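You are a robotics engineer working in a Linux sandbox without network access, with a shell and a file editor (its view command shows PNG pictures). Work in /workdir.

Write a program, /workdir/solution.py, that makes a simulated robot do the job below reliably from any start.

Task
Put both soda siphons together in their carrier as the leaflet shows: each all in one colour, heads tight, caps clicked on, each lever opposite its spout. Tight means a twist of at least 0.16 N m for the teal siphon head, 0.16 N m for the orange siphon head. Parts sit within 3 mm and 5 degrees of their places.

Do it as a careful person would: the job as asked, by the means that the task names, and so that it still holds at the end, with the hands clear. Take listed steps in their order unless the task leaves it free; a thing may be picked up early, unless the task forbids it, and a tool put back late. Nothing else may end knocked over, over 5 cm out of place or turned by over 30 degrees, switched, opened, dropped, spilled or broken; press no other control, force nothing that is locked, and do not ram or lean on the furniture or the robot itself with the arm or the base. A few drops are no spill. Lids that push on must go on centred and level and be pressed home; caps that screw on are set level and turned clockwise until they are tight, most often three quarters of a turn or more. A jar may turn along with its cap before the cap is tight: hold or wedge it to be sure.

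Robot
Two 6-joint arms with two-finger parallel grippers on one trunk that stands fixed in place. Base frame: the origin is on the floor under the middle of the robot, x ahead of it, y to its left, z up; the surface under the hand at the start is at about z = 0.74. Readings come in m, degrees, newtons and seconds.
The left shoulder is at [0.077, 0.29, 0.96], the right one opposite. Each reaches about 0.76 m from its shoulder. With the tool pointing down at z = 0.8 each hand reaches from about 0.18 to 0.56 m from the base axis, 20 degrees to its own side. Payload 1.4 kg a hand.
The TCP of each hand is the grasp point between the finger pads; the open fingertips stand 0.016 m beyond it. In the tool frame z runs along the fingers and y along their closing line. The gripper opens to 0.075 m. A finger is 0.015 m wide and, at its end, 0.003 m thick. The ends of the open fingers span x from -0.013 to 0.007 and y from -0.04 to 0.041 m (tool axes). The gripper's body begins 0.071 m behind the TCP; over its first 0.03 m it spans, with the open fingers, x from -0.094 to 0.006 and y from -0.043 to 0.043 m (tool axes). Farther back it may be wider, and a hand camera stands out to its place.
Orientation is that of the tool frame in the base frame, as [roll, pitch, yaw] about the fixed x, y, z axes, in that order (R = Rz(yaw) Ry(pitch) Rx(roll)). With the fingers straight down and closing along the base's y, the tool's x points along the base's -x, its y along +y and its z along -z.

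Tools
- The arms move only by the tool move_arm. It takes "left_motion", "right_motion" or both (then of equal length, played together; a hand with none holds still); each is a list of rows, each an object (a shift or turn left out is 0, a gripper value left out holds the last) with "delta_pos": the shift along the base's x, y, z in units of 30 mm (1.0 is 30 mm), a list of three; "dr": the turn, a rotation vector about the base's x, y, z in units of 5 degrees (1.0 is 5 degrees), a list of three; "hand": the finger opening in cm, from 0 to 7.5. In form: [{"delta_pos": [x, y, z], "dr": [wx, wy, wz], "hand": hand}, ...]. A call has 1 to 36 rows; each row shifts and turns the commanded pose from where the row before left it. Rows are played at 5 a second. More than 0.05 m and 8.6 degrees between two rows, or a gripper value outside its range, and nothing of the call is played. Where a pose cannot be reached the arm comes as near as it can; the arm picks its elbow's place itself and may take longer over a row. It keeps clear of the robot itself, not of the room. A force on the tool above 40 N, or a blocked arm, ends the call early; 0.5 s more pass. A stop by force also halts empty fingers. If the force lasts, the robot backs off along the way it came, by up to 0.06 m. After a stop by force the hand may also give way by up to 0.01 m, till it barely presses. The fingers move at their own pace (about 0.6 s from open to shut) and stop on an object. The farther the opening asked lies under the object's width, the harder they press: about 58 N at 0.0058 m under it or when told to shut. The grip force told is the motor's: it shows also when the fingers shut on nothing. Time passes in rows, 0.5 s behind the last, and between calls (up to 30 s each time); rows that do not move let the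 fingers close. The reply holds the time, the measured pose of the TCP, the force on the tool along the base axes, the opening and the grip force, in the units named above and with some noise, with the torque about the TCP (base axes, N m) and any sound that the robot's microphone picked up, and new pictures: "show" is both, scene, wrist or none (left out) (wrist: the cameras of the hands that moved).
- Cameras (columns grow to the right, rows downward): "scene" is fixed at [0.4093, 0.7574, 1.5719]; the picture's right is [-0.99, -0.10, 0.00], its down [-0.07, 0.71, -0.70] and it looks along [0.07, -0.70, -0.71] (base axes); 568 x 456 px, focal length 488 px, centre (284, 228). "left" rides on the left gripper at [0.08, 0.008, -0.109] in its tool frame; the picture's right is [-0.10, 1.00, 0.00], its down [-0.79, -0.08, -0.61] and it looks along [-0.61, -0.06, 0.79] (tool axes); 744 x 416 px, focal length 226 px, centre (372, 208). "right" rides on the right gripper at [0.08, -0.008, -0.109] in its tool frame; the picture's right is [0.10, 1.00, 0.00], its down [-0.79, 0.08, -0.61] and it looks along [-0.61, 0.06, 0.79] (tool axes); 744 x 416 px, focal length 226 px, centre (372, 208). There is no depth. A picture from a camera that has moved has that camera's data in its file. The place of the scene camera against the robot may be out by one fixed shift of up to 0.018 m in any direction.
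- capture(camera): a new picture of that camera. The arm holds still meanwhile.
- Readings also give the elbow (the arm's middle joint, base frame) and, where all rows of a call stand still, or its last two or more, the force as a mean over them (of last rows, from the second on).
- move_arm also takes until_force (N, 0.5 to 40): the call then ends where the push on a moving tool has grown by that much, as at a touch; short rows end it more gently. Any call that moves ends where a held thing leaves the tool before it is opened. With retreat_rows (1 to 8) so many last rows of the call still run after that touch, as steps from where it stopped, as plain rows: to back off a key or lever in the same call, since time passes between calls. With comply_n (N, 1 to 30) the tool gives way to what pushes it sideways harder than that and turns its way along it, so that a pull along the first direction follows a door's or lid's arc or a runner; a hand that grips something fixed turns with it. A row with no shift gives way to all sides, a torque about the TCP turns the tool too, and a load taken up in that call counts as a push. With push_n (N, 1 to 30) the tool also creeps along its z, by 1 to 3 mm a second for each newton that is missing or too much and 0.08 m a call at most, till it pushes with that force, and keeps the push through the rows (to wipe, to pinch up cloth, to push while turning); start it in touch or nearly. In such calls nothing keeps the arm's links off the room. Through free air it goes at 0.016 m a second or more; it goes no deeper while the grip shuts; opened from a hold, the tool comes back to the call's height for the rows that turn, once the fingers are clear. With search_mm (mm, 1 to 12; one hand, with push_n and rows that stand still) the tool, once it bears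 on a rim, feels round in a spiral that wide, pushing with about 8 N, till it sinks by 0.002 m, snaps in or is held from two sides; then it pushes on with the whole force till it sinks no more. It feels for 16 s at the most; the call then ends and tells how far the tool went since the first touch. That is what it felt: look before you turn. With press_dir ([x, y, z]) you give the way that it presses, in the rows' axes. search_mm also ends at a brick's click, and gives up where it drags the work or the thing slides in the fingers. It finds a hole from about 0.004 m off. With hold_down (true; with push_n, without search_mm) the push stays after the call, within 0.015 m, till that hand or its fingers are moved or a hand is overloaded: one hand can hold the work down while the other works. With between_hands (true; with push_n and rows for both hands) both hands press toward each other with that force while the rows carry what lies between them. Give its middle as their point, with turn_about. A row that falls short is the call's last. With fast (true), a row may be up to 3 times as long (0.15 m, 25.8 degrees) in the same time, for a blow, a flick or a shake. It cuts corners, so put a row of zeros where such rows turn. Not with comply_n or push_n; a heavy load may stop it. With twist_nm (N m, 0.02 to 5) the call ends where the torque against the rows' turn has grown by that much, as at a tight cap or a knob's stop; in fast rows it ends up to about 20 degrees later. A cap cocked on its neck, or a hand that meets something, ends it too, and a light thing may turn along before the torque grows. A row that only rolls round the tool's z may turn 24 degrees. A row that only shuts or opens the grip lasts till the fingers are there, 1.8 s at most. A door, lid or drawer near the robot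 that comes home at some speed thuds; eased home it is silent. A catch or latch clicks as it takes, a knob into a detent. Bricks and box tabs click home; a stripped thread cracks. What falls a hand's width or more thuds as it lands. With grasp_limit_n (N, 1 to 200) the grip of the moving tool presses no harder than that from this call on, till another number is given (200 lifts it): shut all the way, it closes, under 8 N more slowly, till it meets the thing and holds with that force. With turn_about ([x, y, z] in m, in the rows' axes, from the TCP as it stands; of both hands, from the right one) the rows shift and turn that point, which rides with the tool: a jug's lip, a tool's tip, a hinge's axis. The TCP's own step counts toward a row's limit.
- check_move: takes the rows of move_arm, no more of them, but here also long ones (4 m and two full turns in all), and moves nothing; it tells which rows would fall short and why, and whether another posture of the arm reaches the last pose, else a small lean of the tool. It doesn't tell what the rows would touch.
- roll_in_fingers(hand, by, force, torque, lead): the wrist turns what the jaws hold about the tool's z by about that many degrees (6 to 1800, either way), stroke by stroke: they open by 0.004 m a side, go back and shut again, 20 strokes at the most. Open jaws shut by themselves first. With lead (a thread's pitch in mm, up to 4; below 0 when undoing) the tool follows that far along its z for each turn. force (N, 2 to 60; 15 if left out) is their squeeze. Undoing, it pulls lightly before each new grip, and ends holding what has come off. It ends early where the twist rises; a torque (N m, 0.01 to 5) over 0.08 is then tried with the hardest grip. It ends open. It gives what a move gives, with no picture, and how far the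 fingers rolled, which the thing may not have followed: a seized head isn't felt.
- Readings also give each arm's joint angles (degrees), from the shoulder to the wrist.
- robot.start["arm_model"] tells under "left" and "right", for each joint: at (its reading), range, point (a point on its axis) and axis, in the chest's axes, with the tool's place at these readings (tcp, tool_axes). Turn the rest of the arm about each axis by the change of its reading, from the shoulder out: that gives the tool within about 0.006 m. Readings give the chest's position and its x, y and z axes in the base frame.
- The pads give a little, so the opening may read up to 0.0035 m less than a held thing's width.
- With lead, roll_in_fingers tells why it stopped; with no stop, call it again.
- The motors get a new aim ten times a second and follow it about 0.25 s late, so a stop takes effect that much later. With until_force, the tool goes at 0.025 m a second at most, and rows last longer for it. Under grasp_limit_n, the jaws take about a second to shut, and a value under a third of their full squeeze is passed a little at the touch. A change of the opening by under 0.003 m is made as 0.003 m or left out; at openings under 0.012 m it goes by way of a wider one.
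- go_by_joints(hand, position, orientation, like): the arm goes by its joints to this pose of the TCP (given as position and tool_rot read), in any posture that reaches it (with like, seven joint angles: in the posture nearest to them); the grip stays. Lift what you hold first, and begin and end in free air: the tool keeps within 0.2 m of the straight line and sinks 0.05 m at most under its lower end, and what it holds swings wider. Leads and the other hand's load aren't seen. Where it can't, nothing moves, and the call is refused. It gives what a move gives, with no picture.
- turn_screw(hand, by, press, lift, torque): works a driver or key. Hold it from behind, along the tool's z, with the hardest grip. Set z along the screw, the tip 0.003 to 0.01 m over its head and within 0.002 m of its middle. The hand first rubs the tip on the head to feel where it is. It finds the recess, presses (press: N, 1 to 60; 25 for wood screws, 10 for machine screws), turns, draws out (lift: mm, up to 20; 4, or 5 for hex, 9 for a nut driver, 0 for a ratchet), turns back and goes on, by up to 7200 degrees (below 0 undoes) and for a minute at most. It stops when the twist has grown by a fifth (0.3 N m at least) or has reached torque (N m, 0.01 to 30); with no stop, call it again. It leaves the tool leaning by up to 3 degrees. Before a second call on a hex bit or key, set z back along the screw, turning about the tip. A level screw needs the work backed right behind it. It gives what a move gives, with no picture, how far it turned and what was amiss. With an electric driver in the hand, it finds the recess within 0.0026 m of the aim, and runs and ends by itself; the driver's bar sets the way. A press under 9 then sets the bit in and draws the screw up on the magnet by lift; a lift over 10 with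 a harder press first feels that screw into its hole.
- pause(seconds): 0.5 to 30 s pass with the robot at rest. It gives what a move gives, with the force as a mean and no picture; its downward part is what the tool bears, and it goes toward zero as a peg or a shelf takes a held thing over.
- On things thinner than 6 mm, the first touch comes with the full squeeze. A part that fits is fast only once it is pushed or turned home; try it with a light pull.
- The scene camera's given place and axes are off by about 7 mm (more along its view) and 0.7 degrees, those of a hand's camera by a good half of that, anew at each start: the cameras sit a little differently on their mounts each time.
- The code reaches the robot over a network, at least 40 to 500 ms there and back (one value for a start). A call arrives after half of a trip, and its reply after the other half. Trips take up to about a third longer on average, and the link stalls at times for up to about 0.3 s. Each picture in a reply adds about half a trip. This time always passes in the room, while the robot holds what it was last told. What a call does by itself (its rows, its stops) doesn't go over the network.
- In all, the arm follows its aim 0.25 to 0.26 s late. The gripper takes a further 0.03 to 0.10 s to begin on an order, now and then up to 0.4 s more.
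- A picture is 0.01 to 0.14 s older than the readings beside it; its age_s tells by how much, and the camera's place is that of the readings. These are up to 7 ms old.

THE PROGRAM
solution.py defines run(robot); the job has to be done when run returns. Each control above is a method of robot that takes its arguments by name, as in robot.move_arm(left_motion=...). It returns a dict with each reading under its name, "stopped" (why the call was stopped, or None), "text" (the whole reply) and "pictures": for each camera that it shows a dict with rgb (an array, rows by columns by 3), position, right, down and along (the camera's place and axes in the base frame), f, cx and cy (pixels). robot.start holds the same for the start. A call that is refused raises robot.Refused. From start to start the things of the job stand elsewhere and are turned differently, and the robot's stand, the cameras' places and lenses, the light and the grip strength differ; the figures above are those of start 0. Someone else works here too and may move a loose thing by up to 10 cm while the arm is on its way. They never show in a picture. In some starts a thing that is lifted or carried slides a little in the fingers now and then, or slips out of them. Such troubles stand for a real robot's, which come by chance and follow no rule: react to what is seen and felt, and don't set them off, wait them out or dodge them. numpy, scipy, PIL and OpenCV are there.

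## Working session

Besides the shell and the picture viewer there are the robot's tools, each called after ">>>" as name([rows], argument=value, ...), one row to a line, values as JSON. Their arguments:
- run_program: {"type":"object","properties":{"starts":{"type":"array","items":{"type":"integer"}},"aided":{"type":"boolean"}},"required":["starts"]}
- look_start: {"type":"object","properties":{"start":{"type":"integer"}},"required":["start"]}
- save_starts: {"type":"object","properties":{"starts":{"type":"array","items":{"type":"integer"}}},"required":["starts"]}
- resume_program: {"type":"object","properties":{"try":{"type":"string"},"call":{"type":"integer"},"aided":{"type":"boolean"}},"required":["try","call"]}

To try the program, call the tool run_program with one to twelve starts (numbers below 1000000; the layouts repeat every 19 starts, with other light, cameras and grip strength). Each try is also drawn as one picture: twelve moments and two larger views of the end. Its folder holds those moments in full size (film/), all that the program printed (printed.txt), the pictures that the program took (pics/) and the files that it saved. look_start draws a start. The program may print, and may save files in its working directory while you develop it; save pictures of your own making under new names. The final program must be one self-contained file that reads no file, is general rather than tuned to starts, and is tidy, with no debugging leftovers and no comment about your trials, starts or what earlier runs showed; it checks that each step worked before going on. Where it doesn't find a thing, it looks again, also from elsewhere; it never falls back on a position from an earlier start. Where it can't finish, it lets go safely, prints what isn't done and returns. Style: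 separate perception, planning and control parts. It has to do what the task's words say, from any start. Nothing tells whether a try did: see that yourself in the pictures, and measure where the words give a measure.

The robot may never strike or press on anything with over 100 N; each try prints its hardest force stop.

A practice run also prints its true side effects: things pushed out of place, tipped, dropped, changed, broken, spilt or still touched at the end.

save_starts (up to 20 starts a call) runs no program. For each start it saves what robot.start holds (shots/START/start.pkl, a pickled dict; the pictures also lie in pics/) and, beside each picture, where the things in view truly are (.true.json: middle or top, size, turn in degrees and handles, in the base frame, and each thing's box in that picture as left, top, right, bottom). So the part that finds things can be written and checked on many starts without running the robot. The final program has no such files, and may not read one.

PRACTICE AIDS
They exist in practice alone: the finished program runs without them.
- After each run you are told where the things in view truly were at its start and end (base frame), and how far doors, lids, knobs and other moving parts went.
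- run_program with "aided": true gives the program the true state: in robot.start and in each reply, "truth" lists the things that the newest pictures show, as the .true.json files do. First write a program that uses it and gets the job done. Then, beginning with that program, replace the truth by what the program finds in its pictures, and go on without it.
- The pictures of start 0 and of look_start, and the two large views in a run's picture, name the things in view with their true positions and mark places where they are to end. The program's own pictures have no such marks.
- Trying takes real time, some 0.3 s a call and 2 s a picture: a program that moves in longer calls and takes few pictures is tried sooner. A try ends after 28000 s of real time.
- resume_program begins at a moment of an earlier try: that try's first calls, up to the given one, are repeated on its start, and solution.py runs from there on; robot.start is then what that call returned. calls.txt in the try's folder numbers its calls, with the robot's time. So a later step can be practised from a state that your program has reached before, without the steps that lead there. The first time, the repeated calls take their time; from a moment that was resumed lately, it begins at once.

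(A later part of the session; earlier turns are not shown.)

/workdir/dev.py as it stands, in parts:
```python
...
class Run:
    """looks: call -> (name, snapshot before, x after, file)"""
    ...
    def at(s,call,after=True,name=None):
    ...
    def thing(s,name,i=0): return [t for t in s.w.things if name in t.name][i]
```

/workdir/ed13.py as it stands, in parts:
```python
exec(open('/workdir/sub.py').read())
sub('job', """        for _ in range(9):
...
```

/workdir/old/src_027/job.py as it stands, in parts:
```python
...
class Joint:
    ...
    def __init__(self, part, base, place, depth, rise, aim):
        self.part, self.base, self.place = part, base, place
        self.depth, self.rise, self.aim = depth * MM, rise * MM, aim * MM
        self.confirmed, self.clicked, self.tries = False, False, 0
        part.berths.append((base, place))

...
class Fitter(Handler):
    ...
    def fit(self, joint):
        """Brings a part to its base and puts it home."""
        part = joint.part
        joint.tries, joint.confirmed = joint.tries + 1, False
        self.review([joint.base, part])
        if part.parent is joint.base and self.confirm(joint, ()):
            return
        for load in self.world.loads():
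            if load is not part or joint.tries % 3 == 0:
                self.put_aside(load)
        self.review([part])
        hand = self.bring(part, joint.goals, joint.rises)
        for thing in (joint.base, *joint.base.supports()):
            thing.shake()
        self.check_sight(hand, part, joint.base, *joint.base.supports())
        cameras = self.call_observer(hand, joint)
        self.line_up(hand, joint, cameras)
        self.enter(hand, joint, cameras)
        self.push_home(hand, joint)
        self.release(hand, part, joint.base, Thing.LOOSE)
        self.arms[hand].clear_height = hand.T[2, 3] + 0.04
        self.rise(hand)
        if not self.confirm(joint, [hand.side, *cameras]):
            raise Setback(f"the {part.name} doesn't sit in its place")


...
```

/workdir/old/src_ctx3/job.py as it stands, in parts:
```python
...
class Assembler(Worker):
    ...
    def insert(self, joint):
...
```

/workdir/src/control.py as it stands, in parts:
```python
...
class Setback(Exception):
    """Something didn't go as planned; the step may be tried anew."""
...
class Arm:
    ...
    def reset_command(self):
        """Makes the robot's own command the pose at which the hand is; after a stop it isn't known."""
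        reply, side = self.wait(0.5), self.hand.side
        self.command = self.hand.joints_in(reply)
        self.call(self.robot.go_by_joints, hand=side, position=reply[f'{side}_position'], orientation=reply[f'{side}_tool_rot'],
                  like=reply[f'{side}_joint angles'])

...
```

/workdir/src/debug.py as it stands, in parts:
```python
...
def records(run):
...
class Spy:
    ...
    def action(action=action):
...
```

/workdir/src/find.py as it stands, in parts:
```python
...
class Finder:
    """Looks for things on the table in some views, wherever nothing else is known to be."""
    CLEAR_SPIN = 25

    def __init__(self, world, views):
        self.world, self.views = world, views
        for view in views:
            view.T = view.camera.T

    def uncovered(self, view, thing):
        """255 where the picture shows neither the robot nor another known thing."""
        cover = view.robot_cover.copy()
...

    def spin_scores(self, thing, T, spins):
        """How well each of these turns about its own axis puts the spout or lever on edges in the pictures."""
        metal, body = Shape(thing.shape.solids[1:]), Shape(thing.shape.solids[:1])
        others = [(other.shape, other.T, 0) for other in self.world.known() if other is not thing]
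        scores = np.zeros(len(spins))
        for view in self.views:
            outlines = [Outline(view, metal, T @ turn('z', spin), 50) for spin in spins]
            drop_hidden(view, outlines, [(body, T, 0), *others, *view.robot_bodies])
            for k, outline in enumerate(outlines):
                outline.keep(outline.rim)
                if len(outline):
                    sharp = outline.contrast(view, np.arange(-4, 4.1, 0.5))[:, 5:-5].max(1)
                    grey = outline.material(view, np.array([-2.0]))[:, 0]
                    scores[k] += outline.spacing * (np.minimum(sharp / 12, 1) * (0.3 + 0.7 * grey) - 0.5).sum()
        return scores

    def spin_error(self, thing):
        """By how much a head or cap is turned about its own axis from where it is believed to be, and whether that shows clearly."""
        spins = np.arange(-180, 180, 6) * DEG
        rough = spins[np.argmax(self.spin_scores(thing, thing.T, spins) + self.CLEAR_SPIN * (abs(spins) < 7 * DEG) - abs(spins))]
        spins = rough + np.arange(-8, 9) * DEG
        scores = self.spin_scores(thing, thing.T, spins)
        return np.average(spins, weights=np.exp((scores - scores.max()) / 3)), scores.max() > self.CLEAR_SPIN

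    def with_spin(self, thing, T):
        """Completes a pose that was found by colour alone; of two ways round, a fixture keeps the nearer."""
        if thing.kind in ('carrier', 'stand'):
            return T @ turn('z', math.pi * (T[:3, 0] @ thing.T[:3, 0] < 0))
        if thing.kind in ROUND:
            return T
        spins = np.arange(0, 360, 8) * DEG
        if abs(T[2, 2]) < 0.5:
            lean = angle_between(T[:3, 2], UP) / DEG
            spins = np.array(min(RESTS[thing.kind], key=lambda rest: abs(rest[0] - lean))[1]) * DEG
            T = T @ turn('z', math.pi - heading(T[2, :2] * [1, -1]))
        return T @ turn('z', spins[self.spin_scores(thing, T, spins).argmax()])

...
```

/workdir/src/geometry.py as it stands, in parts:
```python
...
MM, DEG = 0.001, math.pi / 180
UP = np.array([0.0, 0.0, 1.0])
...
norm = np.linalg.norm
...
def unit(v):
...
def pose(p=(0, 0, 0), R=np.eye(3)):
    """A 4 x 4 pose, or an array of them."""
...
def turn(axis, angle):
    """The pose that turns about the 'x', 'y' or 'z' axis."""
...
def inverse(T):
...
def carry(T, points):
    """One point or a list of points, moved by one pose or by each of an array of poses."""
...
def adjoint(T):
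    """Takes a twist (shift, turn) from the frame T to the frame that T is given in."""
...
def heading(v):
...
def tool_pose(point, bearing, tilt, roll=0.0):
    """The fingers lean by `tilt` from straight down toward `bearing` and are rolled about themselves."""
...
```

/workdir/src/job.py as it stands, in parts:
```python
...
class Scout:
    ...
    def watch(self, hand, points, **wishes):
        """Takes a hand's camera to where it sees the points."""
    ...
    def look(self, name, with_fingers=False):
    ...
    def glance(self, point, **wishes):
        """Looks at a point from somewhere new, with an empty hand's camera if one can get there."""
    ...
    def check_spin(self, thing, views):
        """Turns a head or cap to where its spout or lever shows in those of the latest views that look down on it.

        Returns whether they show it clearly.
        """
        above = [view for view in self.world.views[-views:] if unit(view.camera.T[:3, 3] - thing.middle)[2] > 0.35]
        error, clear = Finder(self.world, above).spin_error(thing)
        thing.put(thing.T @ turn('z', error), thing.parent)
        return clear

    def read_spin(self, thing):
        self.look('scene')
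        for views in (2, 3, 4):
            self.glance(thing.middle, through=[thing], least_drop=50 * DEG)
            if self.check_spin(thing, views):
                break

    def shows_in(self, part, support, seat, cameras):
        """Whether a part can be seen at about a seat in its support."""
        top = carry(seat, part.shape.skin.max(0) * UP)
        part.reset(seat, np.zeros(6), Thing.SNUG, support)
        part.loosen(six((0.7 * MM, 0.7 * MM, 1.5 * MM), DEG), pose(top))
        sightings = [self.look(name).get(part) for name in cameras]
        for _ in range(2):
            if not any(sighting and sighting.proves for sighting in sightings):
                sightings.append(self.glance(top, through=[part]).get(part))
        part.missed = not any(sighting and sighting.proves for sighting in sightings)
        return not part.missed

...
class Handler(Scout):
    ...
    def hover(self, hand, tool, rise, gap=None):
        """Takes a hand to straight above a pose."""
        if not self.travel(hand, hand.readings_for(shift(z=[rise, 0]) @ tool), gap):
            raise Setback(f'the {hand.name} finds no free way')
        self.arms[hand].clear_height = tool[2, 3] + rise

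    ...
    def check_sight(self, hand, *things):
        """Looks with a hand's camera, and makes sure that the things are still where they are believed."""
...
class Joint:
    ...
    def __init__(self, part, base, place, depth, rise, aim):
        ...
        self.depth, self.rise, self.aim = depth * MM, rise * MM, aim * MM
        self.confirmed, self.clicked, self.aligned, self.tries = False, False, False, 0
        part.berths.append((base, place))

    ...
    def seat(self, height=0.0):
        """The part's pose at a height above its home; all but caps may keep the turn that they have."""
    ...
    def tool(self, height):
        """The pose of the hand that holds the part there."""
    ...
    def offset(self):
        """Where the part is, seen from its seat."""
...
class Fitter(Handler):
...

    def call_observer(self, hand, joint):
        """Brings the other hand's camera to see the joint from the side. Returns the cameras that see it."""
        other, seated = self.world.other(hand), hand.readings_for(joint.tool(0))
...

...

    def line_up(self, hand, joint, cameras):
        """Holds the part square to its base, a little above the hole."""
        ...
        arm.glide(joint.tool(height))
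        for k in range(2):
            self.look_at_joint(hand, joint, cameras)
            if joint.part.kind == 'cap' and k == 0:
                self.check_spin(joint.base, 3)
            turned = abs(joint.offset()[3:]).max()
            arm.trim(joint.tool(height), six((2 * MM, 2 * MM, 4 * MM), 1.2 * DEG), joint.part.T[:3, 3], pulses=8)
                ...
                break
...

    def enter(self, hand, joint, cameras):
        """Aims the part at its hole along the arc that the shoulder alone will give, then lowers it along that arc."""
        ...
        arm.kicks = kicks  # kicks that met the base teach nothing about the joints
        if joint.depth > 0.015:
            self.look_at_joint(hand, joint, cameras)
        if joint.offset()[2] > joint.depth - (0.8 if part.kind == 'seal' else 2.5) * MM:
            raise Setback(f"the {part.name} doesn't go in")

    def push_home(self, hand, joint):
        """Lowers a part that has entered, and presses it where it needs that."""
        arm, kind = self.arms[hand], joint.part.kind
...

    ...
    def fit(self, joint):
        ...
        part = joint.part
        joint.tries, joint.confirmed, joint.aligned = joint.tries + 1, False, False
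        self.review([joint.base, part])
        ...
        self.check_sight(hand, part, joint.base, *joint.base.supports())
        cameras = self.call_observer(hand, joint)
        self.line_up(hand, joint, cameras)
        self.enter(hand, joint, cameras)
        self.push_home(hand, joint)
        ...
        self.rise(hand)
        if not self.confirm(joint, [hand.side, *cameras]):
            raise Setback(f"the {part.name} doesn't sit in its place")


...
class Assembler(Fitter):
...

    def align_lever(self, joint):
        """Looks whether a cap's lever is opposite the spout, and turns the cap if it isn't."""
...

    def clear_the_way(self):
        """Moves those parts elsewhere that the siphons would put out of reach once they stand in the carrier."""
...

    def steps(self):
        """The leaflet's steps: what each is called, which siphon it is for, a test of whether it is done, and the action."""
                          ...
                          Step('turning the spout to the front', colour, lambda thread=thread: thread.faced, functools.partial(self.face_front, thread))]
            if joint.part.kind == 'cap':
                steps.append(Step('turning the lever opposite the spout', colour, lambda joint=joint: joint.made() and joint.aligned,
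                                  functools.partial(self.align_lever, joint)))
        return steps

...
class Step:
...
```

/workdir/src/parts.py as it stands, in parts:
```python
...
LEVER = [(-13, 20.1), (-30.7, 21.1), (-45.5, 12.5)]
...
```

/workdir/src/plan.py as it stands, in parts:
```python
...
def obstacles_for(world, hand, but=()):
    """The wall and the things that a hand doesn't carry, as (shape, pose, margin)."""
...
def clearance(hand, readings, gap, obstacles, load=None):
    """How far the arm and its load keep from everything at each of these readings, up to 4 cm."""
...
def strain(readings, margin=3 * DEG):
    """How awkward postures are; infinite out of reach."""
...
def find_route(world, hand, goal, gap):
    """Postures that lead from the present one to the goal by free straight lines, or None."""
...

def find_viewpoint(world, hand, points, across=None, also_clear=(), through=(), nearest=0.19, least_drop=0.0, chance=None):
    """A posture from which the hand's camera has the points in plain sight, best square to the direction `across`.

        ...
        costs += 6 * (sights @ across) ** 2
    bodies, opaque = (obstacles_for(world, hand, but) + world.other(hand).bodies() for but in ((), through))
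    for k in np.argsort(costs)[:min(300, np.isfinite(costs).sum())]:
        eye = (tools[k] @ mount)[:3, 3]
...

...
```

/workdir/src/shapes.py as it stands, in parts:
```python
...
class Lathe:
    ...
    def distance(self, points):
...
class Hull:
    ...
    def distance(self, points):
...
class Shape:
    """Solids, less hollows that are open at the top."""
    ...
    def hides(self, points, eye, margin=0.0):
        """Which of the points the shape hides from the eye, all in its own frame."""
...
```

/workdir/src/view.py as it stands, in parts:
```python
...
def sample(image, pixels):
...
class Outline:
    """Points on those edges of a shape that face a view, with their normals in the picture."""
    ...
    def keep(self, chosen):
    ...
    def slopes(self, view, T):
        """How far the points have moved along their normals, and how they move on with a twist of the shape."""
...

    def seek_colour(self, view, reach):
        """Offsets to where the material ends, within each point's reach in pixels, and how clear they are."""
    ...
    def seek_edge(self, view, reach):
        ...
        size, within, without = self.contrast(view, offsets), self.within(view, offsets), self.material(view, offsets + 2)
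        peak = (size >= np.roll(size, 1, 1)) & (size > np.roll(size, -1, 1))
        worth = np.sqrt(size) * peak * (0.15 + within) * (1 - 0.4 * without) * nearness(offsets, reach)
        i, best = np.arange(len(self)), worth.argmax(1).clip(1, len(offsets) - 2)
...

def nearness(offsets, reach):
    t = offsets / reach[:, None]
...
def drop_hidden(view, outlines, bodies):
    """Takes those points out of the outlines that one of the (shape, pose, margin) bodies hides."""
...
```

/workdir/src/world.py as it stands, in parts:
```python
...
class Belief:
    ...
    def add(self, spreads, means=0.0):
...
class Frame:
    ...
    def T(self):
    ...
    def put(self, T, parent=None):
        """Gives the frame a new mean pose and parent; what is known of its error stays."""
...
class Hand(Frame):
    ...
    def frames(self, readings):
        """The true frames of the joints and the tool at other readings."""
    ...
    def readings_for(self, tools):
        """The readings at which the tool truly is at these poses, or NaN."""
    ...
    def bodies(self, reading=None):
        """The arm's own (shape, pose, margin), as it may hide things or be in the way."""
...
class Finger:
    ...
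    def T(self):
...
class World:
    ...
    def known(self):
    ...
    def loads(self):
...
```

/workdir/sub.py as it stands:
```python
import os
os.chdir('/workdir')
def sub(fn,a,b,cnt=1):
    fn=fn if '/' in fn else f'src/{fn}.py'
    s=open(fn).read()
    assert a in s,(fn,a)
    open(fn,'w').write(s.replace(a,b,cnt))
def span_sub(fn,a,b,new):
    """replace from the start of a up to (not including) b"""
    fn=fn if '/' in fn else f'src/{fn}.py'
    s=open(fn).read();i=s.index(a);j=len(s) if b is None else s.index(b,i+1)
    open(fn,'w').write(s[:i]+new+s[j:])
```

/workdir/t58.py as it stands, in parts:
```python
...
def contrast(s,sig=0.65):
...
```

View /workdir/v/a.png

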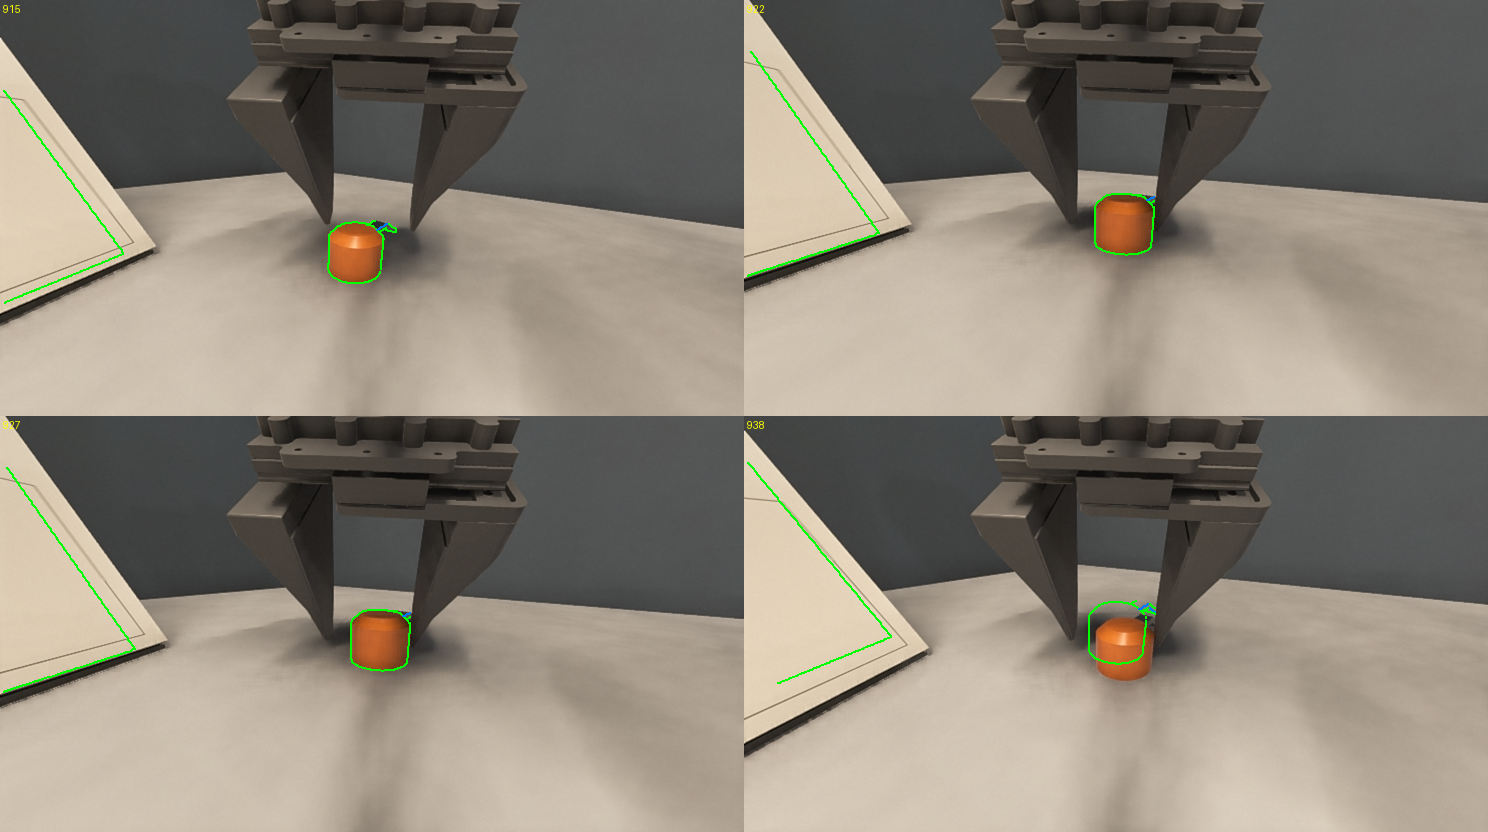

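```bash
cd /workdir && python3 - <<'EOF'
exec(open('/workdir/dev.py').read())
R=list(records('029_start44'))
for r in R:
    if r[1]=='run' and r[2]=='right' and (790<r[0]<835 or 905<r[0]<940 or r[0]%9==0): print(r[0],'miss',np.round((r[5]-r[4][-1])/DEG,2),'leads',np.round(r[6][0,:3],2),np.round(r[6][1,:3],2),'q',np.round(r[5][:3]/DEG))
    if r[1]=='pulse' and r[2]=='right' and (805<r[0]<819 or 914<r[0]<925): print('  ',r[0],'want',np.round(r[4][:3]/DEG,2),'got',np.round((r[5]-r[3])/DEG,2),'kicks',np.round(r[6][0,:3],2),np.round(r[6][1,:3],2))
EOF
```

```text
27 miss [ 0.24  0.69 -0.94  0.49  0.03  0.13] leads [1.05 1.03 0.93] [-1.19 -1.02 -1.15] q [44. 44. 69.]
180 miss [ 0.09  0.16 -0.16  0.35  0.04  0.09] leads [0.7  0.9  0.66] [-1.24 -1.02 -1.28] q [  0. -14. 124.]
216 miss [ 0.08 -0.01  0.07 -0.33 -0.02 -0.04] leads [0.66 0.84 0.44] [-1.3  -0.92 -1.28] q [27. 23. 83.]
261 miss [-0.13  0.13 -0.18 -0.23  0.09 -0.01] leads [0.77 0.75 0.52] [-1.2  -0.83 -1.3 ] q [26. 12. 98.]
414 miss [-0.08 -0.1   0.55 -0.54  0.05 -0.04] leads [0.7  0.94 0.66] [-1.39 -0.82 -1.31] q [-49.  57.  66.]
468 miss [ 0.01 -0.06  0.03  0.35  0.33 -0.16] leads [0.9  0.75 0.93] [-1.31 -0.91 -1.15] q [ -4.  10. 127.]
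495 miss [-0.02 -0.2  -0.1   0.68 -0.12  0.2 ] leads [0.9  0.79 0.92] [-1.09 -0.91 -1.29] q [ -5.  10. 128.]
540 miss [-0.08 -0.22  0.02  0.3   0.03  0.11] leads [0.9  1.01 0.92] [-1.   -0.91 -1.33] q [ -5.  11. 129.]
594 miss [-0.15 -0.34  0.16 -0.12 -0.07 -0.17] leads [0.9  1.14 1.01] [-0.38 -0.88 -1.42] q [ -4.  10. 131.]
603 miss [-0.2   0.05  0.1  -0.16  0.06  0.24] leads [0.9  1.21 1.01] [-0.3  -0.73 -1.51] q [14. 28. 62.]
621 miss [-0.34 -0.18  0.52 -0.31  0.4   0.05] leads [1.05 1.45 0.69] [-0.19 -0.58 -1.79] q [ 26.  14. 145.]
729 miss [-0.41  0.36  0.01 -0.13  0.34  0.13] leads [1.05 1.48 0.25] [-0.04 -0.32 -2.2 ] q [ -5.  31. 115.]
797 miss [-0.3   0.53  0.3  -0.27  0.23  0.51] leads [1.16 1.21 0.29] [-0.04 -0.38 -1.93] q [ -3.  27. 104.]
799 miss [-0.24 -0.25  0.51 -0.23 -0.22 -0.22] leads [1.31 1.21 0.2 ] [-0.04 -0.47 -1.93] q [-2. 49. 67.]
801 miss [-0.07  0.38  0.44 -0.36 -0.1   0.1 ] leads [1.31 1.25 0.2 ] [-0.04 -0.47 -2.08] q [-4. 47. 70.]
803 miss [-0.17  0.14 -0.18  0.25 -0.07  0.2 ] leads [1.31 1.25 0.07] [-0.04 -0.47 -2.08] q [ -4.  28. 113.]
805 miss [-0.29  0.09 -0.02  0.02 -0.07  0.22] leads [1.31 1.23 0.13] [-0.04 -0.47 -2.08] q [ -4.  34. 116.]
   807 want [0.27 0.46 0.  ] got [ 0.2   0.08 -0.03 -0.05  0.09 -0.  ] kicks [1.75 0.81 1.  ] [-0.63 -1.2  -0.81]
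   808 want [0.24 0.39 0.  ] got [ 0.03  0.   -0.01  0.   -0.04  0.03] kicks [1.86 0.96 1.  ] [-0.63 -1.2  -0.81]
   809 want [0.24 0.39 0.  ] got [ 0.05  0.01 -0.   -0.01 -0.08 -0.02] kicks [1.9  1.11 1.  ] [-0.63 -1.2  -0.81]
   810 want [0.24 0.38 0.  ] got [ 0.04  0.08 -0.06 -0.   -0.05 -0.01] kicks [1.9  1.26 1.  ] [-0.63 -1.2  -0.81]
   811 want [0.17 0.35 0.  ] got [ 0.01  0.38 -0.26  0.01 -0.22  0.03] kicks [1.9  1.41 1.  ] [-0.63 -1.2  -0.81]
   812 want [0.17 0.13 0.  ] got [ 0.02  0.13 -0.33  0.33 -0.09 -0.31] kicks [1.9  1.39 1.  ] [-0.63 -1.2  -0.81]
   813 want [0.17 0.13 0.  ] got [-0.04  0.12 -0.14  0.18  0.06  0.01] kicks [1.9  1.39 1.  ] [-0.63 -1.2  -0.81]
   814 want [0.2 0.  0. ] got [-0.02 -0.02  0.    0.02 -0.05  0.06] kicks [1.9 1.4 1. ] [-0.63 -1.2  -0.81]
   815 want [0.18 0.1  0.  ] got [-0.05  0.14 -0.04  0.02  0.09  0.04] kicks [1.9 1.4 1. ] [-0.63 -1.2  -0.81]
   816 want [0.16 0.   0.  ] got [-0.04 -0.01 -0.04  0.06 -0.01 -0.02] kicks [1.9  1.36 1.  ] [-0.63 -1.2  -0.81]
   817 want [0.19 0.   0.  ] got [-0.01 -0.03 -0.02  0.07  0.    0.06] kicks [1.9  1.36 1.  ] [-0.63 -1.2  -0.81]
   818 want [0.22 0.   0.  ] got [ 0.09 -0.02 -0.1   0.33 -0.01 -0.05] kicks [1.9  1.36 1.  ] [-0.63 -1.2  -0.81]
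820 miss [-0.11  0.43 -0.29  0.18 -0.    0.01] leads [1.31 1.21 0.14] [-0.04 -0.47 -2.08] q [ -4.  29. 112.]
823 miss [ 0.05 -0.76  1.32 -0.61  0.1  -0.09] leads [1.31 1.21 0.14] [-0.04 -0.55 -2.08] q [27. 31. 60.]
825 miss [-0.02 -0.97  1.51 -1.13  0.31 -0.05] leads [1.29 1.33 0.14] [-0.04 -0.55 -2.23] q [27. 29. 68.]
831 miss [ 0.09 -0.4   0.54 -0.19  0.04  0.02] leads [ 1.29  1.33 -0.01] [-0.04 -0.55 -2.23] q [28. 30. 68.]
909 miss [ 0.13 -0.84  0.89 -0.64  0.15 -0.02] leads [ 1.29  1.33 -0.01] [-0.04 -0.55 -2.38] q [22. 26. 61.]
912 miss [-0.39 -1.39  2.58 -2.06 -0.08  0.5 ] leads [ 1.29  1.33 -0.01] [-0.11 -0.41 -2.53] q [-12.  54.  47.]
914 miss [-0.19 -0.23  3.48 -2.47  0.01  0.4 ] leads [ 1.29  1.48 -0.01] [ 0.04 -0.41 -2.68] q [-3. 67. 47.]
   916 want [ 0.   -1.1  -0.56] got [-0.01 -3.17  1.08 -2.78  0.99  1.58] kicks [1.75 1.28 0.35] [-0.63 -0.95 -1.19]
   917 want [0.   0.79 0.45] got [ 0.    0.95  2.4  -0.01 -0.69  1.1 ] kicks [1.75 1.28 0.35] [-0.63 -0.8  -1.34]
   918 want [ 0.   -0.67 -0.58] got [ 0.02 -0.79 -0.76 -2.29  0.88 -0.73] kicks [1.75 1.24 0.35] [-0.63 -0.8  -1.34]
   919 want [0.   0.15 0.51] got [-0.06  0.05  2.51  0.14 -0.56  1.06] kicks [1.75 1.24 0.35] [-0.63 -0.76 -1.23]
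   920 want [ 0.   -0.68 -0.45] got [-0.05 -0.65 -0.41 -0.83  0.29 -0.24] kicks [1.75 1.32 0.35] [-0.63 -0.76 -1.23]
921 miss [-0.06 -0.24  0.95 -2.16 -0.22 -0.02] leads [ 1.39  1.52 -0.01] [ 0.04 -0.41 -2.83] q [-3. 69. 50.]
927 miss [ 0.15  1.31 -1.    0.46 -0.11 -0.06] leads [ 1.39  1.55 -0.01] [ 0.04 -0.41 -2.98] q [-2. 66. 47.]
929 miss [ 0.39  0.24  0.08 -0.34 -0.43 -0.26] leads [ 1.39  1.55 -0.01] [ 0.04 -0.56 -2.83] q [-13.  54.  48.]
931 miss [ 0.35  1.63 -1.33  0.25 -0.22 -0.41] leads [ 1.39  1.55 -0.03] [-0.11 -0.59 -2.83] q [-4. 71. 36.]
937 miss [ 0.28  0.27  0.31 -0.59 -0.36 -0.24] leads [ 1.24  1.4  -0.03] [-0.11 -0.59 -2.68] q [-4. 75. 34.]
1017 miss [ 0.06 -0.26 -1.6   0.39 -0.04  0.02] leads [0.94 1.19 0.37] [-0.21 -0.84 -2.38] q [12. 19. 78.]
1071 miss [ 0.25  0.79 -1.42  0.43 -0.22 -0.09] leads [0.94 1.19 0.85] [-0.21 -1.02 -1.93] q [ 2. 35. 46.]
1089 miss [-0.05  0.46 -1.21 -0.04 -0.1   0.02] leads [0.94 0.91 1.05] [-0.34 -1.02 -1.78] q [14. 29. 64.]
```

```bash
cd /workdir && python3 - <<'EOF'
exec(open('/workdir/dev.py').read())
for run in sorted(glob.glob('runs/029*')):
    run=run[5:];L={'left':[],'right':[]};hard=[]
    for r in records(run):
        if r[1]=='run': L[r[2]].append((r[0],r[6].mean(0)[:3]))
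        if r[0]>1100: break
    for s in L: print(run[-2:],s[0],' '.join(f'{c}:'+','.join(f'{x*10:.0f}' for x in m) for c,m in [L[s][k] for k in np.linspace(10,len(L[s])-1,9).astype(int)]))
EOF
python3 l.py 029_start44 470 730 130 'STROKE|STEP|TEXT' | cut -c1-75
```

```text
38 l 47:2,0,-1 95:3,-1,-2 143:2,-1,-2 288:3,-1,1 410:4,1,-1 483:2,0,-2 546:3,-0,-2 823:4,1,-1 999:7,0,-2
38 r 243:-3,-2,1 371:-5,-3,5 569:-6,-3,5 629:-6,-4,5 710:-5,-3,1 751:-7,-3,4 856:-9,-3,6 936:-10,-1,1 1000:-10,-2,2
39 l 37:-0,-1,-2 114:0,-2,-2 206:0,-2,-2 298:2,-1,-4 417:1,1,-9 529:2,-1,-8 609:1,-1,-12 691:2,-4,-11 818:3,-2,-11
39 r 146:1,-1,-0 180:1,-1,-0 216:-1,-1,0 384:-1,-1,1 392:-0,0,1 402:0,0,1 416:0,0,2 608:-1,-1,3 729:-2,-1,4
41 l 39:-1,-1,-0 72:-2,0,-2 113:-2,-0,-3 198:-2,0,-5 278:-3,1,-6 322:-3,1,-7 369:-3,2,-9 416:-3,2,-9 498:-3,3,-11
41 r 132:-0,-1,-2 155:-1,-1,-3 202:-1,-2,-1 232:-1,-2,-1 255:-1,-2,-3 268:-1,-2,-2 449:-1,-2,-3 470:-0,-2,-2 499:-0,-3,-2
44 l 117:0,-0,-2 192:0,-0,-3 290:1,-1,-2 310:2,-0,-1 336:2,-1,-1 354:2,-0,-1 379:1,0,-3 393:2,0,-2 822:2,1,-2
44 r 38:-1,-1,-2 146:-2,-1,-3 232:-3,-0,-4 426:-3,0,-3 553:0,1,-2 637:4,6,-7 801:6,4,-9 955:5,2,-13 1095:3,-1,-3
45 l 39:-0,-1,-2 92:-0,0,-3 128:1,-0,-3 315:3,0,-2 357:4,-0,0 399:5,-1,2 435:6,-1,-0 602:6,-0,-0 698:7,1,0
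45 r 69:0,-0,-1 162:1,-0,-3 229:-0,-0,-6 314:-0,-2,-4 489:1,-0,-7 576:-1,0,-7 684:-1,1,-10 749:-2,2,-13 815:-3,0,-15
46 l 37:0,-2,-0 97:0,-2,1 215:1,-2,-1 323:1,-1,-1 421:2,-0,-2 529:3,-0,-3 636:3,-0,-1 725:3,1,-5 866:3,-1,-3
46 r 157:-1,0,-0 255:0,0,-2 282:-0,-1,0 439:-0,-0,1 632:-2,0,-1 698:-2,-0,-1 743:-3,1,-5 800:-4,1,-4 828:-4,0,-2
47 l 40:-1,-1,-0 64:-2,-1,-1 103:-1,-2,-0 118:-0,-1,-0 159:-1,-1,-1 182:-1,-1,-1 218:-1,-2,1 234:-0,-2,1 272:1,-2,3
47 r 161:-1,0,-2 164:-1,0,-2 210:-1,-1,-3 214:-2,0,-3 219:-2,0,-4 251:-1,0,-4 259:-1,-0,-3 263:-1,-1,-3 267:-1,0,-4
49 l 76:-0,-0,-1 344:-2,-1,-0 612:-5,-3,3 817:-11,-2,1 894:-10,-3,3 943:-12,-2,1 994:-14,-0,-1 1044:-12,-3,3 1098:-9,-1,-0
49 r 39:1,-1,-1 156:-0,-0,-3 237:-0,-1,-1 405:-0,-1,-2 486:-0,-1,1 575:-1,-2,2 661:0,-2,2 705:1,-1,-1 848:1,-0,-2
51 l 41:-0,-1,-2 100:-0,-1,-2 147:0,-2,-1 259:-1,-1,-4 343:1,-1,-3 396:1,-0,-4 501:1,2,-4 661:2,1,-2 841:1,1,-2
51 r 134:1,-0,-1 216:-0,-1,-2 284:0,-2,-1 498:-0,-2,2 605:-0,-1,1 694:-1,1,-3 738:-1,2,-5 795:-1,1,-6 842:-1,0,-7
52 l 73:-0,-1,-0 76:1,-2,1 99:1,-2,1 106:1,-2,1 135:0,-1,0 171:1,-2,0 206:1,-2,0 643:1,-1,-1 714:0,-1,-2
52 r 39:-0,-1,-2 162:1,-1,-0 255:2,-2,3 365:2,-1,1 459:3,1,3 587:5,1,4 669:6,2,4 779:6,1,6 854:4,-1,1
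54 l 39:0,-1,-1 99:-0,-1,-2 194:0,-1,-2 315:-1,-1,-1 381:-1,-0,-2 452:-1,-1,-2 696:-1,-0,-2 795:0,-0,-3 866:-1,0,-4
54 r 134:-1,-1,1 202:-2,-3,4 284:-1,-4,5 499:-3,-3,4 570:-4,-3,3 633:-4,-3,-1 736:-5,-2,-1 845:-4,-3,3 918:-4,-4,1
56 l 94:-0,-1,-1 120:0,-1,0 201:1,-2,2 321:2,-1,3 358:1,-1,3 390:2,-1,1 422:2,-1,-0 450:2,-1,-2 712:3,1,-5
56 r 43:-1,-1,-1 133:-1,-1,-1 205:-1,-1,-1 286:-2,-0,-3 493:-2,0,-3 587:-2,0,-5 651:-1,-1,-4 724:-1,-1,-3 806:-0,-2,-5
474 STROKE 85 push 8 Mz 0.09 turned 85 height 153.9 spin -116 [('bottle', 5
481 STROKE 85 push 8 Mz 0.09 turned 170 height 153.1 spin 159 [('bottle', 4
487 STROKE 85 push 8 Mz 0.08 turned 255 height 152.0 spin 74 [('bottle', 46
494 STROKE 85 push 8 Mz 0.06 turned 339 height 151.4 spin -11 [('bottle', 4
501 STROKE 85 push 8 Mz 0.11 turned 424 height 149.8 spin -96 [('bottle', 4
508 STROKE 85 push 8 Mz 0.09 turned 509 height 149.1 spin 180 [('bottle', 4
514 STROKE 85 push 8 Mz 0.09 turned 593 height 148.1 spin 95 [('bottle', 40
520 STROKE 85 push 8 Mz 0.06 turned 678 height 148.0 spin 11 [('bottle', 38
527 STROKE 85 push 8 Mz 0.08 turned 762 height 146.6 spin -74 [('bottle', 3
533 STROKE 85 push 8 Mz 0.04 turned 846 height 146.2 spin -158 [('bottle', 
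539 STROKE 85 push 20 Mz 0.10 turned 931 height 145.8 spin 118 [('bottle', 
546 STROKE 85 push 20 Mz 0.11 turned 1016 height 145.2 spin 33 [('bottle', 
552 STROKE 85 push 20 Mz 0.15 turned 1100 height 145.0 spin -50 [('bottle',
559 STROKE 85 push 20 Mz 0.19 turned 1184 height 144.5 spin -135 [('bottle'
565 STROKE 85 push 20 Mz 0.18 turned 1268 height 144.2 spin 142 [('bottle',
565 STEP face_front orange head
580 STROKE 78 push 2 Mz 0.13 turned 1345 height 145.0 spin 54 [('bottle', 1
587 STROKE 78 push 2 Mz 0.10 turned 1423 height 145.0 spin -24 [('bottle', 
593 STROKE 78 push 2 Mz 0.10 turned 1500 height 144.9 spin -102 [('bottle',
600 STROKE 79 push 2 Mz 0.08 turned 1578 height 144.9 spin -180 [('bottle',
613 STROKE 3 push 2 Mz 0.14 turned 1581 height 144.9 spin -180 [('bottle', 
617 STEP fit brass pin
629 STEP fit brass pin
726 STEP fit brass pin
```

```bash
cd /workdir && cat > ed14.py <<'EOF'
exec(open('/workdir/sub.py').read())
# spin estimator
sub('view','''    def seek_colour(self''','''    def ridges(self, view, offsets):
        """From 0 to 1, how near a clear edge lies to each of these offsets, which are half a pixel apart."""
        size = self.contrast(view, offsets)
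        return 3 * ndimage.gaussian_filter1d(is_peak(size) * size / (size + 8), 1.2, axis=1)

    def seek_colour(self''')
sub('view','''        peak = (size >= np.roll(size, 1, 1)) & (size > np.roll(size, -1, 1))
        worth = np.sqrt(size) * peak *''','''        worth = np.sqrt(size) * is_peak(size) *''')
sub('view','''def nearness(''','''def is_peak(rows):
    return (rows >= np.roll(rows, 1, 1)) & (rows > np.roll(rows, -1, 1))


def nearness(''')
sub('find',"    CLEAR_SPIN = 25\n","    CLEAR_SPIN, NUDGES = 15, np.arange(-3.75, 4, 0.5) * DEG\n")
span_sub('find','    def spin_scores(','    def with_spin(','''    def spin_scores(self, thing, T, spins):
        """How well the spout or lever lies on edges in the pictures at each of these turns about the axis, and at nudges from it."""
        metal, body = Shape(thing.shape.solids[1:]), Shape(thing.shape.solids[:1])
        others = [(other.shape, other.T, 0) for other in self.world.known() if other is not thing]
        scores, offsets, poses = np.zeros((len(spins), len(self.NUDGES))), np.arange(-7, 7.1, 0.5), T @ turn('z', spins)
        for view in self.views:
            outlines = [Outline(view, metal, spun, 50) for spun in poses]
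            drop_hidden(view, outlines, [(body, T, 0), *others, *view.robot_bodies])
            for row, outline, spun in zip(scores, outlines, poses):
                outline.keep(outline.rim | (thing.kind == 'cap'))
                if len(outline):
                    moves = np.outer(outline.slopes(view, spun)[1] @ adjoint(T)[:, 5], self.NUDGES).clip(-5, 5)
                    places = np.stack(np.broadcast_arrays(2 * (moves - offsets[0]), np.arange(len(outline))[:, None]), -1)
                    row += outline.spacing * (sample(outline.ridges(view, offsets), places) - 0.2).sum(0)
        return scores

    def spin_error(self, thing):
        """By how much a head or cap is turned about its own axis from where it is believed to be, and whether that shows clearly."""
        spins = np.arange(-176, 180, 8) * DEG
        scores, errors = self.spin_scores(thing, thing.T, spins).ravel(), np.add.outer(spins, self.NUDGES).ravel()
        merits = scores - np.minimum((errors / (2 * DEG)) ** 2, self.CLEAR_SPIN) - abs(errors)
        weights = np.exp((merits - merits.max()) / 3) * (abs(errors - errors[merits.argmax()]) < 10 * DEG)
        error = np.average(errors, weights=weights)
        return error, scores[merits.argmax()] > self.CLEAR_SPIN and np.average((errors - error) ** 2, weights=weights) < (0.7 * DEG) ** 2

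''')
sub('find',"spins[self.spin_scores(thing, T, spins).argmax()]","spins[self.spin_scores(thing, T, spins).max(1).argmax()]")
span_sub('job','''        """Turns a head or cap to where''','''        thing.put(thing.T @''','''        """Turns a head or cap to where its spout or lever shows in the latest views, but for those that see it from its side.

        Returns whether they show it clearly.
        """
        telling = [view for view in self.world.views[-views:] if abs(unit(view.camera.T[:3, 3] - thing.middle) @ thing.T[:3, 1]) < 0.75]
        error, clear = Finder(self.world, telling).spin_error(thing)
''')
# viewpoints
sub('plan',"also_clear=(), through=(), nearest","also_clear=(), nearest")
sub('plan','''    bodies, opaque = (obstacles_for(world, hand, but) + world.other(hand).bodies() for but in ((), through))
''','''    bodies = obstacles_for(world, hand) + world.other(hand).bodies()
    opaque = [(shape, T, margin) for shape, T, margin in bodies if shape.distance(carry(inverse(T), points)).min() > 3 * MM]
''')
sub('job',"self.glance(thing.middle, through=[thing], least_drop=50 * DEG)","self.glance(carry(thing.T, thing.shape.solids[-1].skin.mean(0)), least_drop=50 * DEG)")
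sub('job',"self.glance(top, through=[part])","self.glance(top)")
span_sub('job','''        """Brings the other hand's camera to see the joint''','''    def line_up(''','''        """Brings the other hand's camera to see the joint from the side, and a cap's lever from above. Returns the camera's name."""
        other, seated, part = self.world.other(hand), hand.readings_for(joint.tool(0)), joint.part
        points, drop = carry(joint.seat(), np.outer([0.004, 0.008, 0.012], UP) + joint.depth * UP), 0
        if part.kind == 'cap':
            points, drop = carry(part.T, np.insert(LEVER[1:], 1, 0, axis=1) * MM), 50 * DEG
        watched = self.watch(other, points, across=unit((points[0] - hand.camera.T[:3, 3]) * (1, 1, 0)), least_drop=drop,
                             also_clear=hand.bodies(seated) if np.isfinite(seated).all() else (),
                             chance=self.chance if joint.tries > 1 else None)
        return other.side if watched else 'scene'

    def look_at_joint(self, hand, joint, observer):
        self.check_sight(hand, joint.part, joint.base)
        self.look(observer)
        if joint.part.missed and observer != 'scene':
            raise Setback(f'the {joint.part.name} has shifted in the fingers')
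        if joint.part.kind == 'cap':
            self.check_spin(joint.base, 5)
            self.check_spin(joint.part, 2)

''')
s=open('src/job.py').read();i=s.index('    def line_up(');j=s.index('    def push_home(')
s=s[:i]+s[i:j].replace('cameras','observer')+s[j:];open('src/job.py','w').write(s)
sub('job','''        for k in range(2):
            self.look_at_joint(hand, joint, observer)
            if joint.part.kind == 'cap' and k == 0:
                self.check_spin(joint.base, 3)
''','''        for _ in range(2):
            self.look_at_joint(hand, joint, observer)
''')
sub('job','''        if joint.depth > 0.015:
            self.look_at''','''        if joint.depth > 0.015 or part.kind == 'cap':
            self.look_at''')
sub('job','''doesn't go in")
''','''doesn't go in")
        if abs(joint.offset()[5]) > 2.8 * DEG and part.kind == 'cap':
            raise Setback(f"the {part.name}'s lever isn't opposite the spout yet")
''')
sub('job','''        cameras = self.call_observer(hand, joint)
        self.line_up(hand, joint, cameras)
        self.enter(hand, joint, cameras)''','''        observer = self.call_observer(hand, joint)
        self.line_up(hand, joint, observer)
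        self.enter(hand, joint, observer)''')
sub('job','''[hand.side, *cameras]):
            raise Setback(f"the {part.name} doesn't sit in its place")
''','''[hand.side, observer]):
            raise Setback(f"the {part.name} doesn't sit in its place")
        if part.kind == 'cap' and self.check_spin(part, 2) and abs(joint.offset()[5]) > 5 * DEG:
            print(f"Not done: the {part.name} has locked with its lever not quite opposite the spout")
''')
span_sub('job','    def align_lever(','    def clear_the_way(','')
span_sub('job','''            if joint.part.kind == 'cap':
                steps.append(Step('turning the lever''','        return steps','')
sub('job',"self.confirmed, self.clicked, self.aligned, self.tries = False, False, False, 0","self.confirmed, self.clicked, self.tries = False, False, 0")
sub('job',"joint.tries, joint.confirmed, joint.aligned = joint.tries + 1, False, False","joint.tries, joint.confirmed = joint.tries + 1, False")
# command drift
sub('job','''        """Takes a hand to straight above a pose."""
''','''        """Takes a hand to straight above a pose."""
        self.arms[hand].reset_command()
''')
sub('control',"after a stop it isn't known.","it drifts over many calls, and after a stop it isn't known.")
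EOF
python3 ed14.py && grep -n "through" src/*.py; python3 - <<'EOF'
exec(open('/workdir/dev.py').read())
for run in ('029_start44','029_start38','029_start56','029_start52','029_start45'):
  r=Run(run);L=open(f'runs/{run}/log.txt').read().split('\n')
  for c in [int(l.split()[0]) for l in L if ' line_up' in l][6:]:
    lk=[x for x in r.looks if x[0]<=c][-1];v=r.at(c);w=r.w;k=r.k;part=w.loads()[0];j=[s.action.args[0] for s in k.steps() if getattr(s.action.args[0],'part',None) is part][0]
    if part.kind=='pin': continue
    hand=part.parent;got=[];k.go=lambda h,g:got.append((h,g)) or True;t=time.time();name=k.call_observer(hand,j)
    if got: h,g=got[0];e=carry(inverse(j.seat()),(h.frames(g)[6]@inverse(h.T)@h.camera.T)[:3,3]);print(run[-2:],c,part.name,hand.side,f'd{norm(e)/MM:.0f} el{math.asin(unit(e)[2])/DEG:.0f} az{heading(e[:2])/DEG:.0f}',np.round(g/DEG),find_route(w,h,g,h.gap) is not None,f'{time.time()-t:.1f}s')
    else: print(run[-2:],c,part.name,'NONE')
EOF
```

```text
src/job.py:2:# Control: moving through free air and looking about
src/job.py:631:        """Returns whether an action went through without a setback."""
src/parts.py:51:# Cuts through a finger: z, the far edge's x, and the thickness at the near and the far edge.
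src/shapes.py:8:    """A solid of revolution; the profile runs anticlockwise through (radius, height) in mm."""
44 262 teal head right d243 el19 az30 [-29.   8. 110.   2. -29. -18.] True 0.1s
44 434 orange head right d195 el20 az139 [-41.  38.  72.   7.  -3.  -2.] True 2.5s
44 824 teal cap right d323 el38 az-68 [-26.  19.  58.  57. -27. -26.] True 0.1s
44 979 orange cap right d411 el37 az-55 [-45.  19.  46.  63.  -5.  -4.] True 0.0s
44 1019 orange cap right d412 el36 az-54 [-45.  18.  48.  62.  -5.  -4.] True 0.1s
44 1051 orange cap right d412 el36 az-54 [-45.  19.  47.  62.  -5.  -4.] True 0.1s
38 409 teal head left d242 el19 az-152 [22. 31. 78. 25. 43. 29.] True 0.1s
38 592 orange head right d242 el18 az29 [-22.  17.  97.  10. -34. -19.] True 0.2s
38 894 teal cap left d313 el37 az55 [29. 33. 40. 62. 15. 11.] True 0.0s
38 966 orange cap right d318 el39 az-55 [-24.  24.  50.  58. -19. -13.] True 0.0s
56 282 teal head right d195 el20 az-15 [-26.  41.  66.  11.  -3.  -1.] True 0.1s
56 474 orange head right d242 el19 az44 [-36.  47.  51.  19.   5.   4.] True 0.1s
56 734 teal cap right d244 el29 az-70 [-22.  44.  40.  35.  -7.  -3.] True 0.0s
56 780 orange cap right d402 el24 az-66 [-24.  24.  60.  40. -30. -19.] True 0.0s
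52 269 teal head right d242 el19 az-58 [-19.  41.  61.  32. -43. -31.] True 0.1s
52 458 orange head right d242 el18 az47 [-36.  48.  52.  24. -21. -10.] True 0.1s
52 727 teal cap right d403 el36 az-42 [-30.  22.  44.  67.  -4.  -2.] True 0.1s
52 810 orange cap right d404 el23 az-65 [-24.  23.  64.  40. -30. -18.] True 0.0s
45 287 teal head right d243 el20 az46 [-19.  15. 101.  11. -36. -24.] True 0.1s
45 458 orange head right d242 el19 az32 [-29.  34.  74.  20. -37. -25.] True 0.1s
45 700 teal cap right d253 el41 az-55 [-23.  37.  39.  56.   3.   3.] True 0.1s
45 767 orange cap right d320 el27 az-78 [-21.  35.  47.  50. -43. -32.] True 0.0s
```

```bash
cd /workdir && cat > t63.py <<'EOF'
exec(open('/workdir/dev.py').read())
from collections import Counter
for run,c in (('029_start44',824),('029_start44',979),('029_start38',894),('029_start56',780),('029_start52',727),('029_start52',810)):
    r=Run(run);v=r.at(c);w=r.w;k=r.k;part=w.loads()[0];j=[s.action.args[0] for s in k.steps() if getattr(s.action.args[0],'part',None) is part][0]
    hold=part.parent;hand=w.other(hold);points=carry(part.T, np.insert(LEVER[1:], 1, 0, axis=1) * MM);target, mount = points.mean(0), inverse(hand.T) @ hand.camera.T
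    G=np.array(list(itertools.product(np.arange(-120,121,12)*DEG,np.array([40,55,70])*DEG,np.array([0.16,0.19,0.24,0.3]),np.array([-60,-30,0,30,60])*DEG,np.array([75,87])*DEG)));bearing,drop,distance,aside,tt=G.T
    sights = np.column_stack([np.cos(bearing) * np.cos(drop), np.sin(bearing) * np.cos(drop), -np.sin(drop)])
    tools = tool_pose(target - distance[:, None] * sights, bearing + aside, tt - drop) @ pose(-mount[:3, 3]);R=hand.readings_for(tools);ok=np.isfinite(strain(R))
    bodies=obstacles_for(w,hand)+hold.bodies();opaque=[(s,T,m) for s,T,m in bodies if s.distance(carry(inverse(T),points)).min()>3*MM];also=hold.bodies(hold.readings_for(j.tool(0)))
    out=[];C=Counter()
    for i in np.nonzero(ok)[0]:
        eye=(tools[i]@mount)[:3,3]
        if np.any([s.hides(carry(inverse(T),points),carry(inverse(T),eye),m) for s,T,m in opaque],0).mean()>0.3: C['hidden']+=1;continue
        if clearance(hand,R[[i]],hand.gap,bodies+also)[0]<0.02: C['near']+=1;continue
        out.append((distance[i]/math.sqrt(1-(sights[i]@part.T[:3,1])**2),i))
    print(run,c,hold.side,'target',target,'tool z',hold.T[:3,2],'reach',ok.sum(),'of',len(ok),dict(C),len(out))
    for m,i in sorted(out)[:4]: print('   ',f'{m:.2f}',np.round(G[i]/[DEG,DEG,MM,DEG,DEG]),np.round(R[i]/DEG),f'{strain(R[i]):.1f}')
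EOF
python3 t63.py; grep -n "JOINT_LOW" src/geometry.py | head -2
```

```text
029_start44 824 right target [ 0.53 -0.07  1.  ] tool z [ 0.42  0.25 -0.87] reach 0 of 2520 {} 0
029_start44 979 right target [ 0.53 -0.19  1.01] tool z [ 0.52  0.26 -0.82] reach 0 of 2520 {} 0
029_start38 894 left target [0.59 0.08 0.99] tool z [ 0.56 -0.15 -0.82] reach 0 of 2520 {} 0
029_start56 780 right target [ 0.67 -0.2   1.  ] tool z [ 0.67  0.17 -0.72] reach 0 of 2520 {} 0
029_start52 727 right target [ 0.64 -0.07  1.  ] tool z [ 0.6   0.37 -0.71] reach 0 of 2520 {} 0
029_start52 810 right target [ 0.63 -0.19  1.  ] tool z [ 0.57 -0.55 -0.61] reach 0 of 2520 {} 0
128:JOINT_LOW = np.array([-140, -88, 28, -88, -88, -118]) * DEG
```

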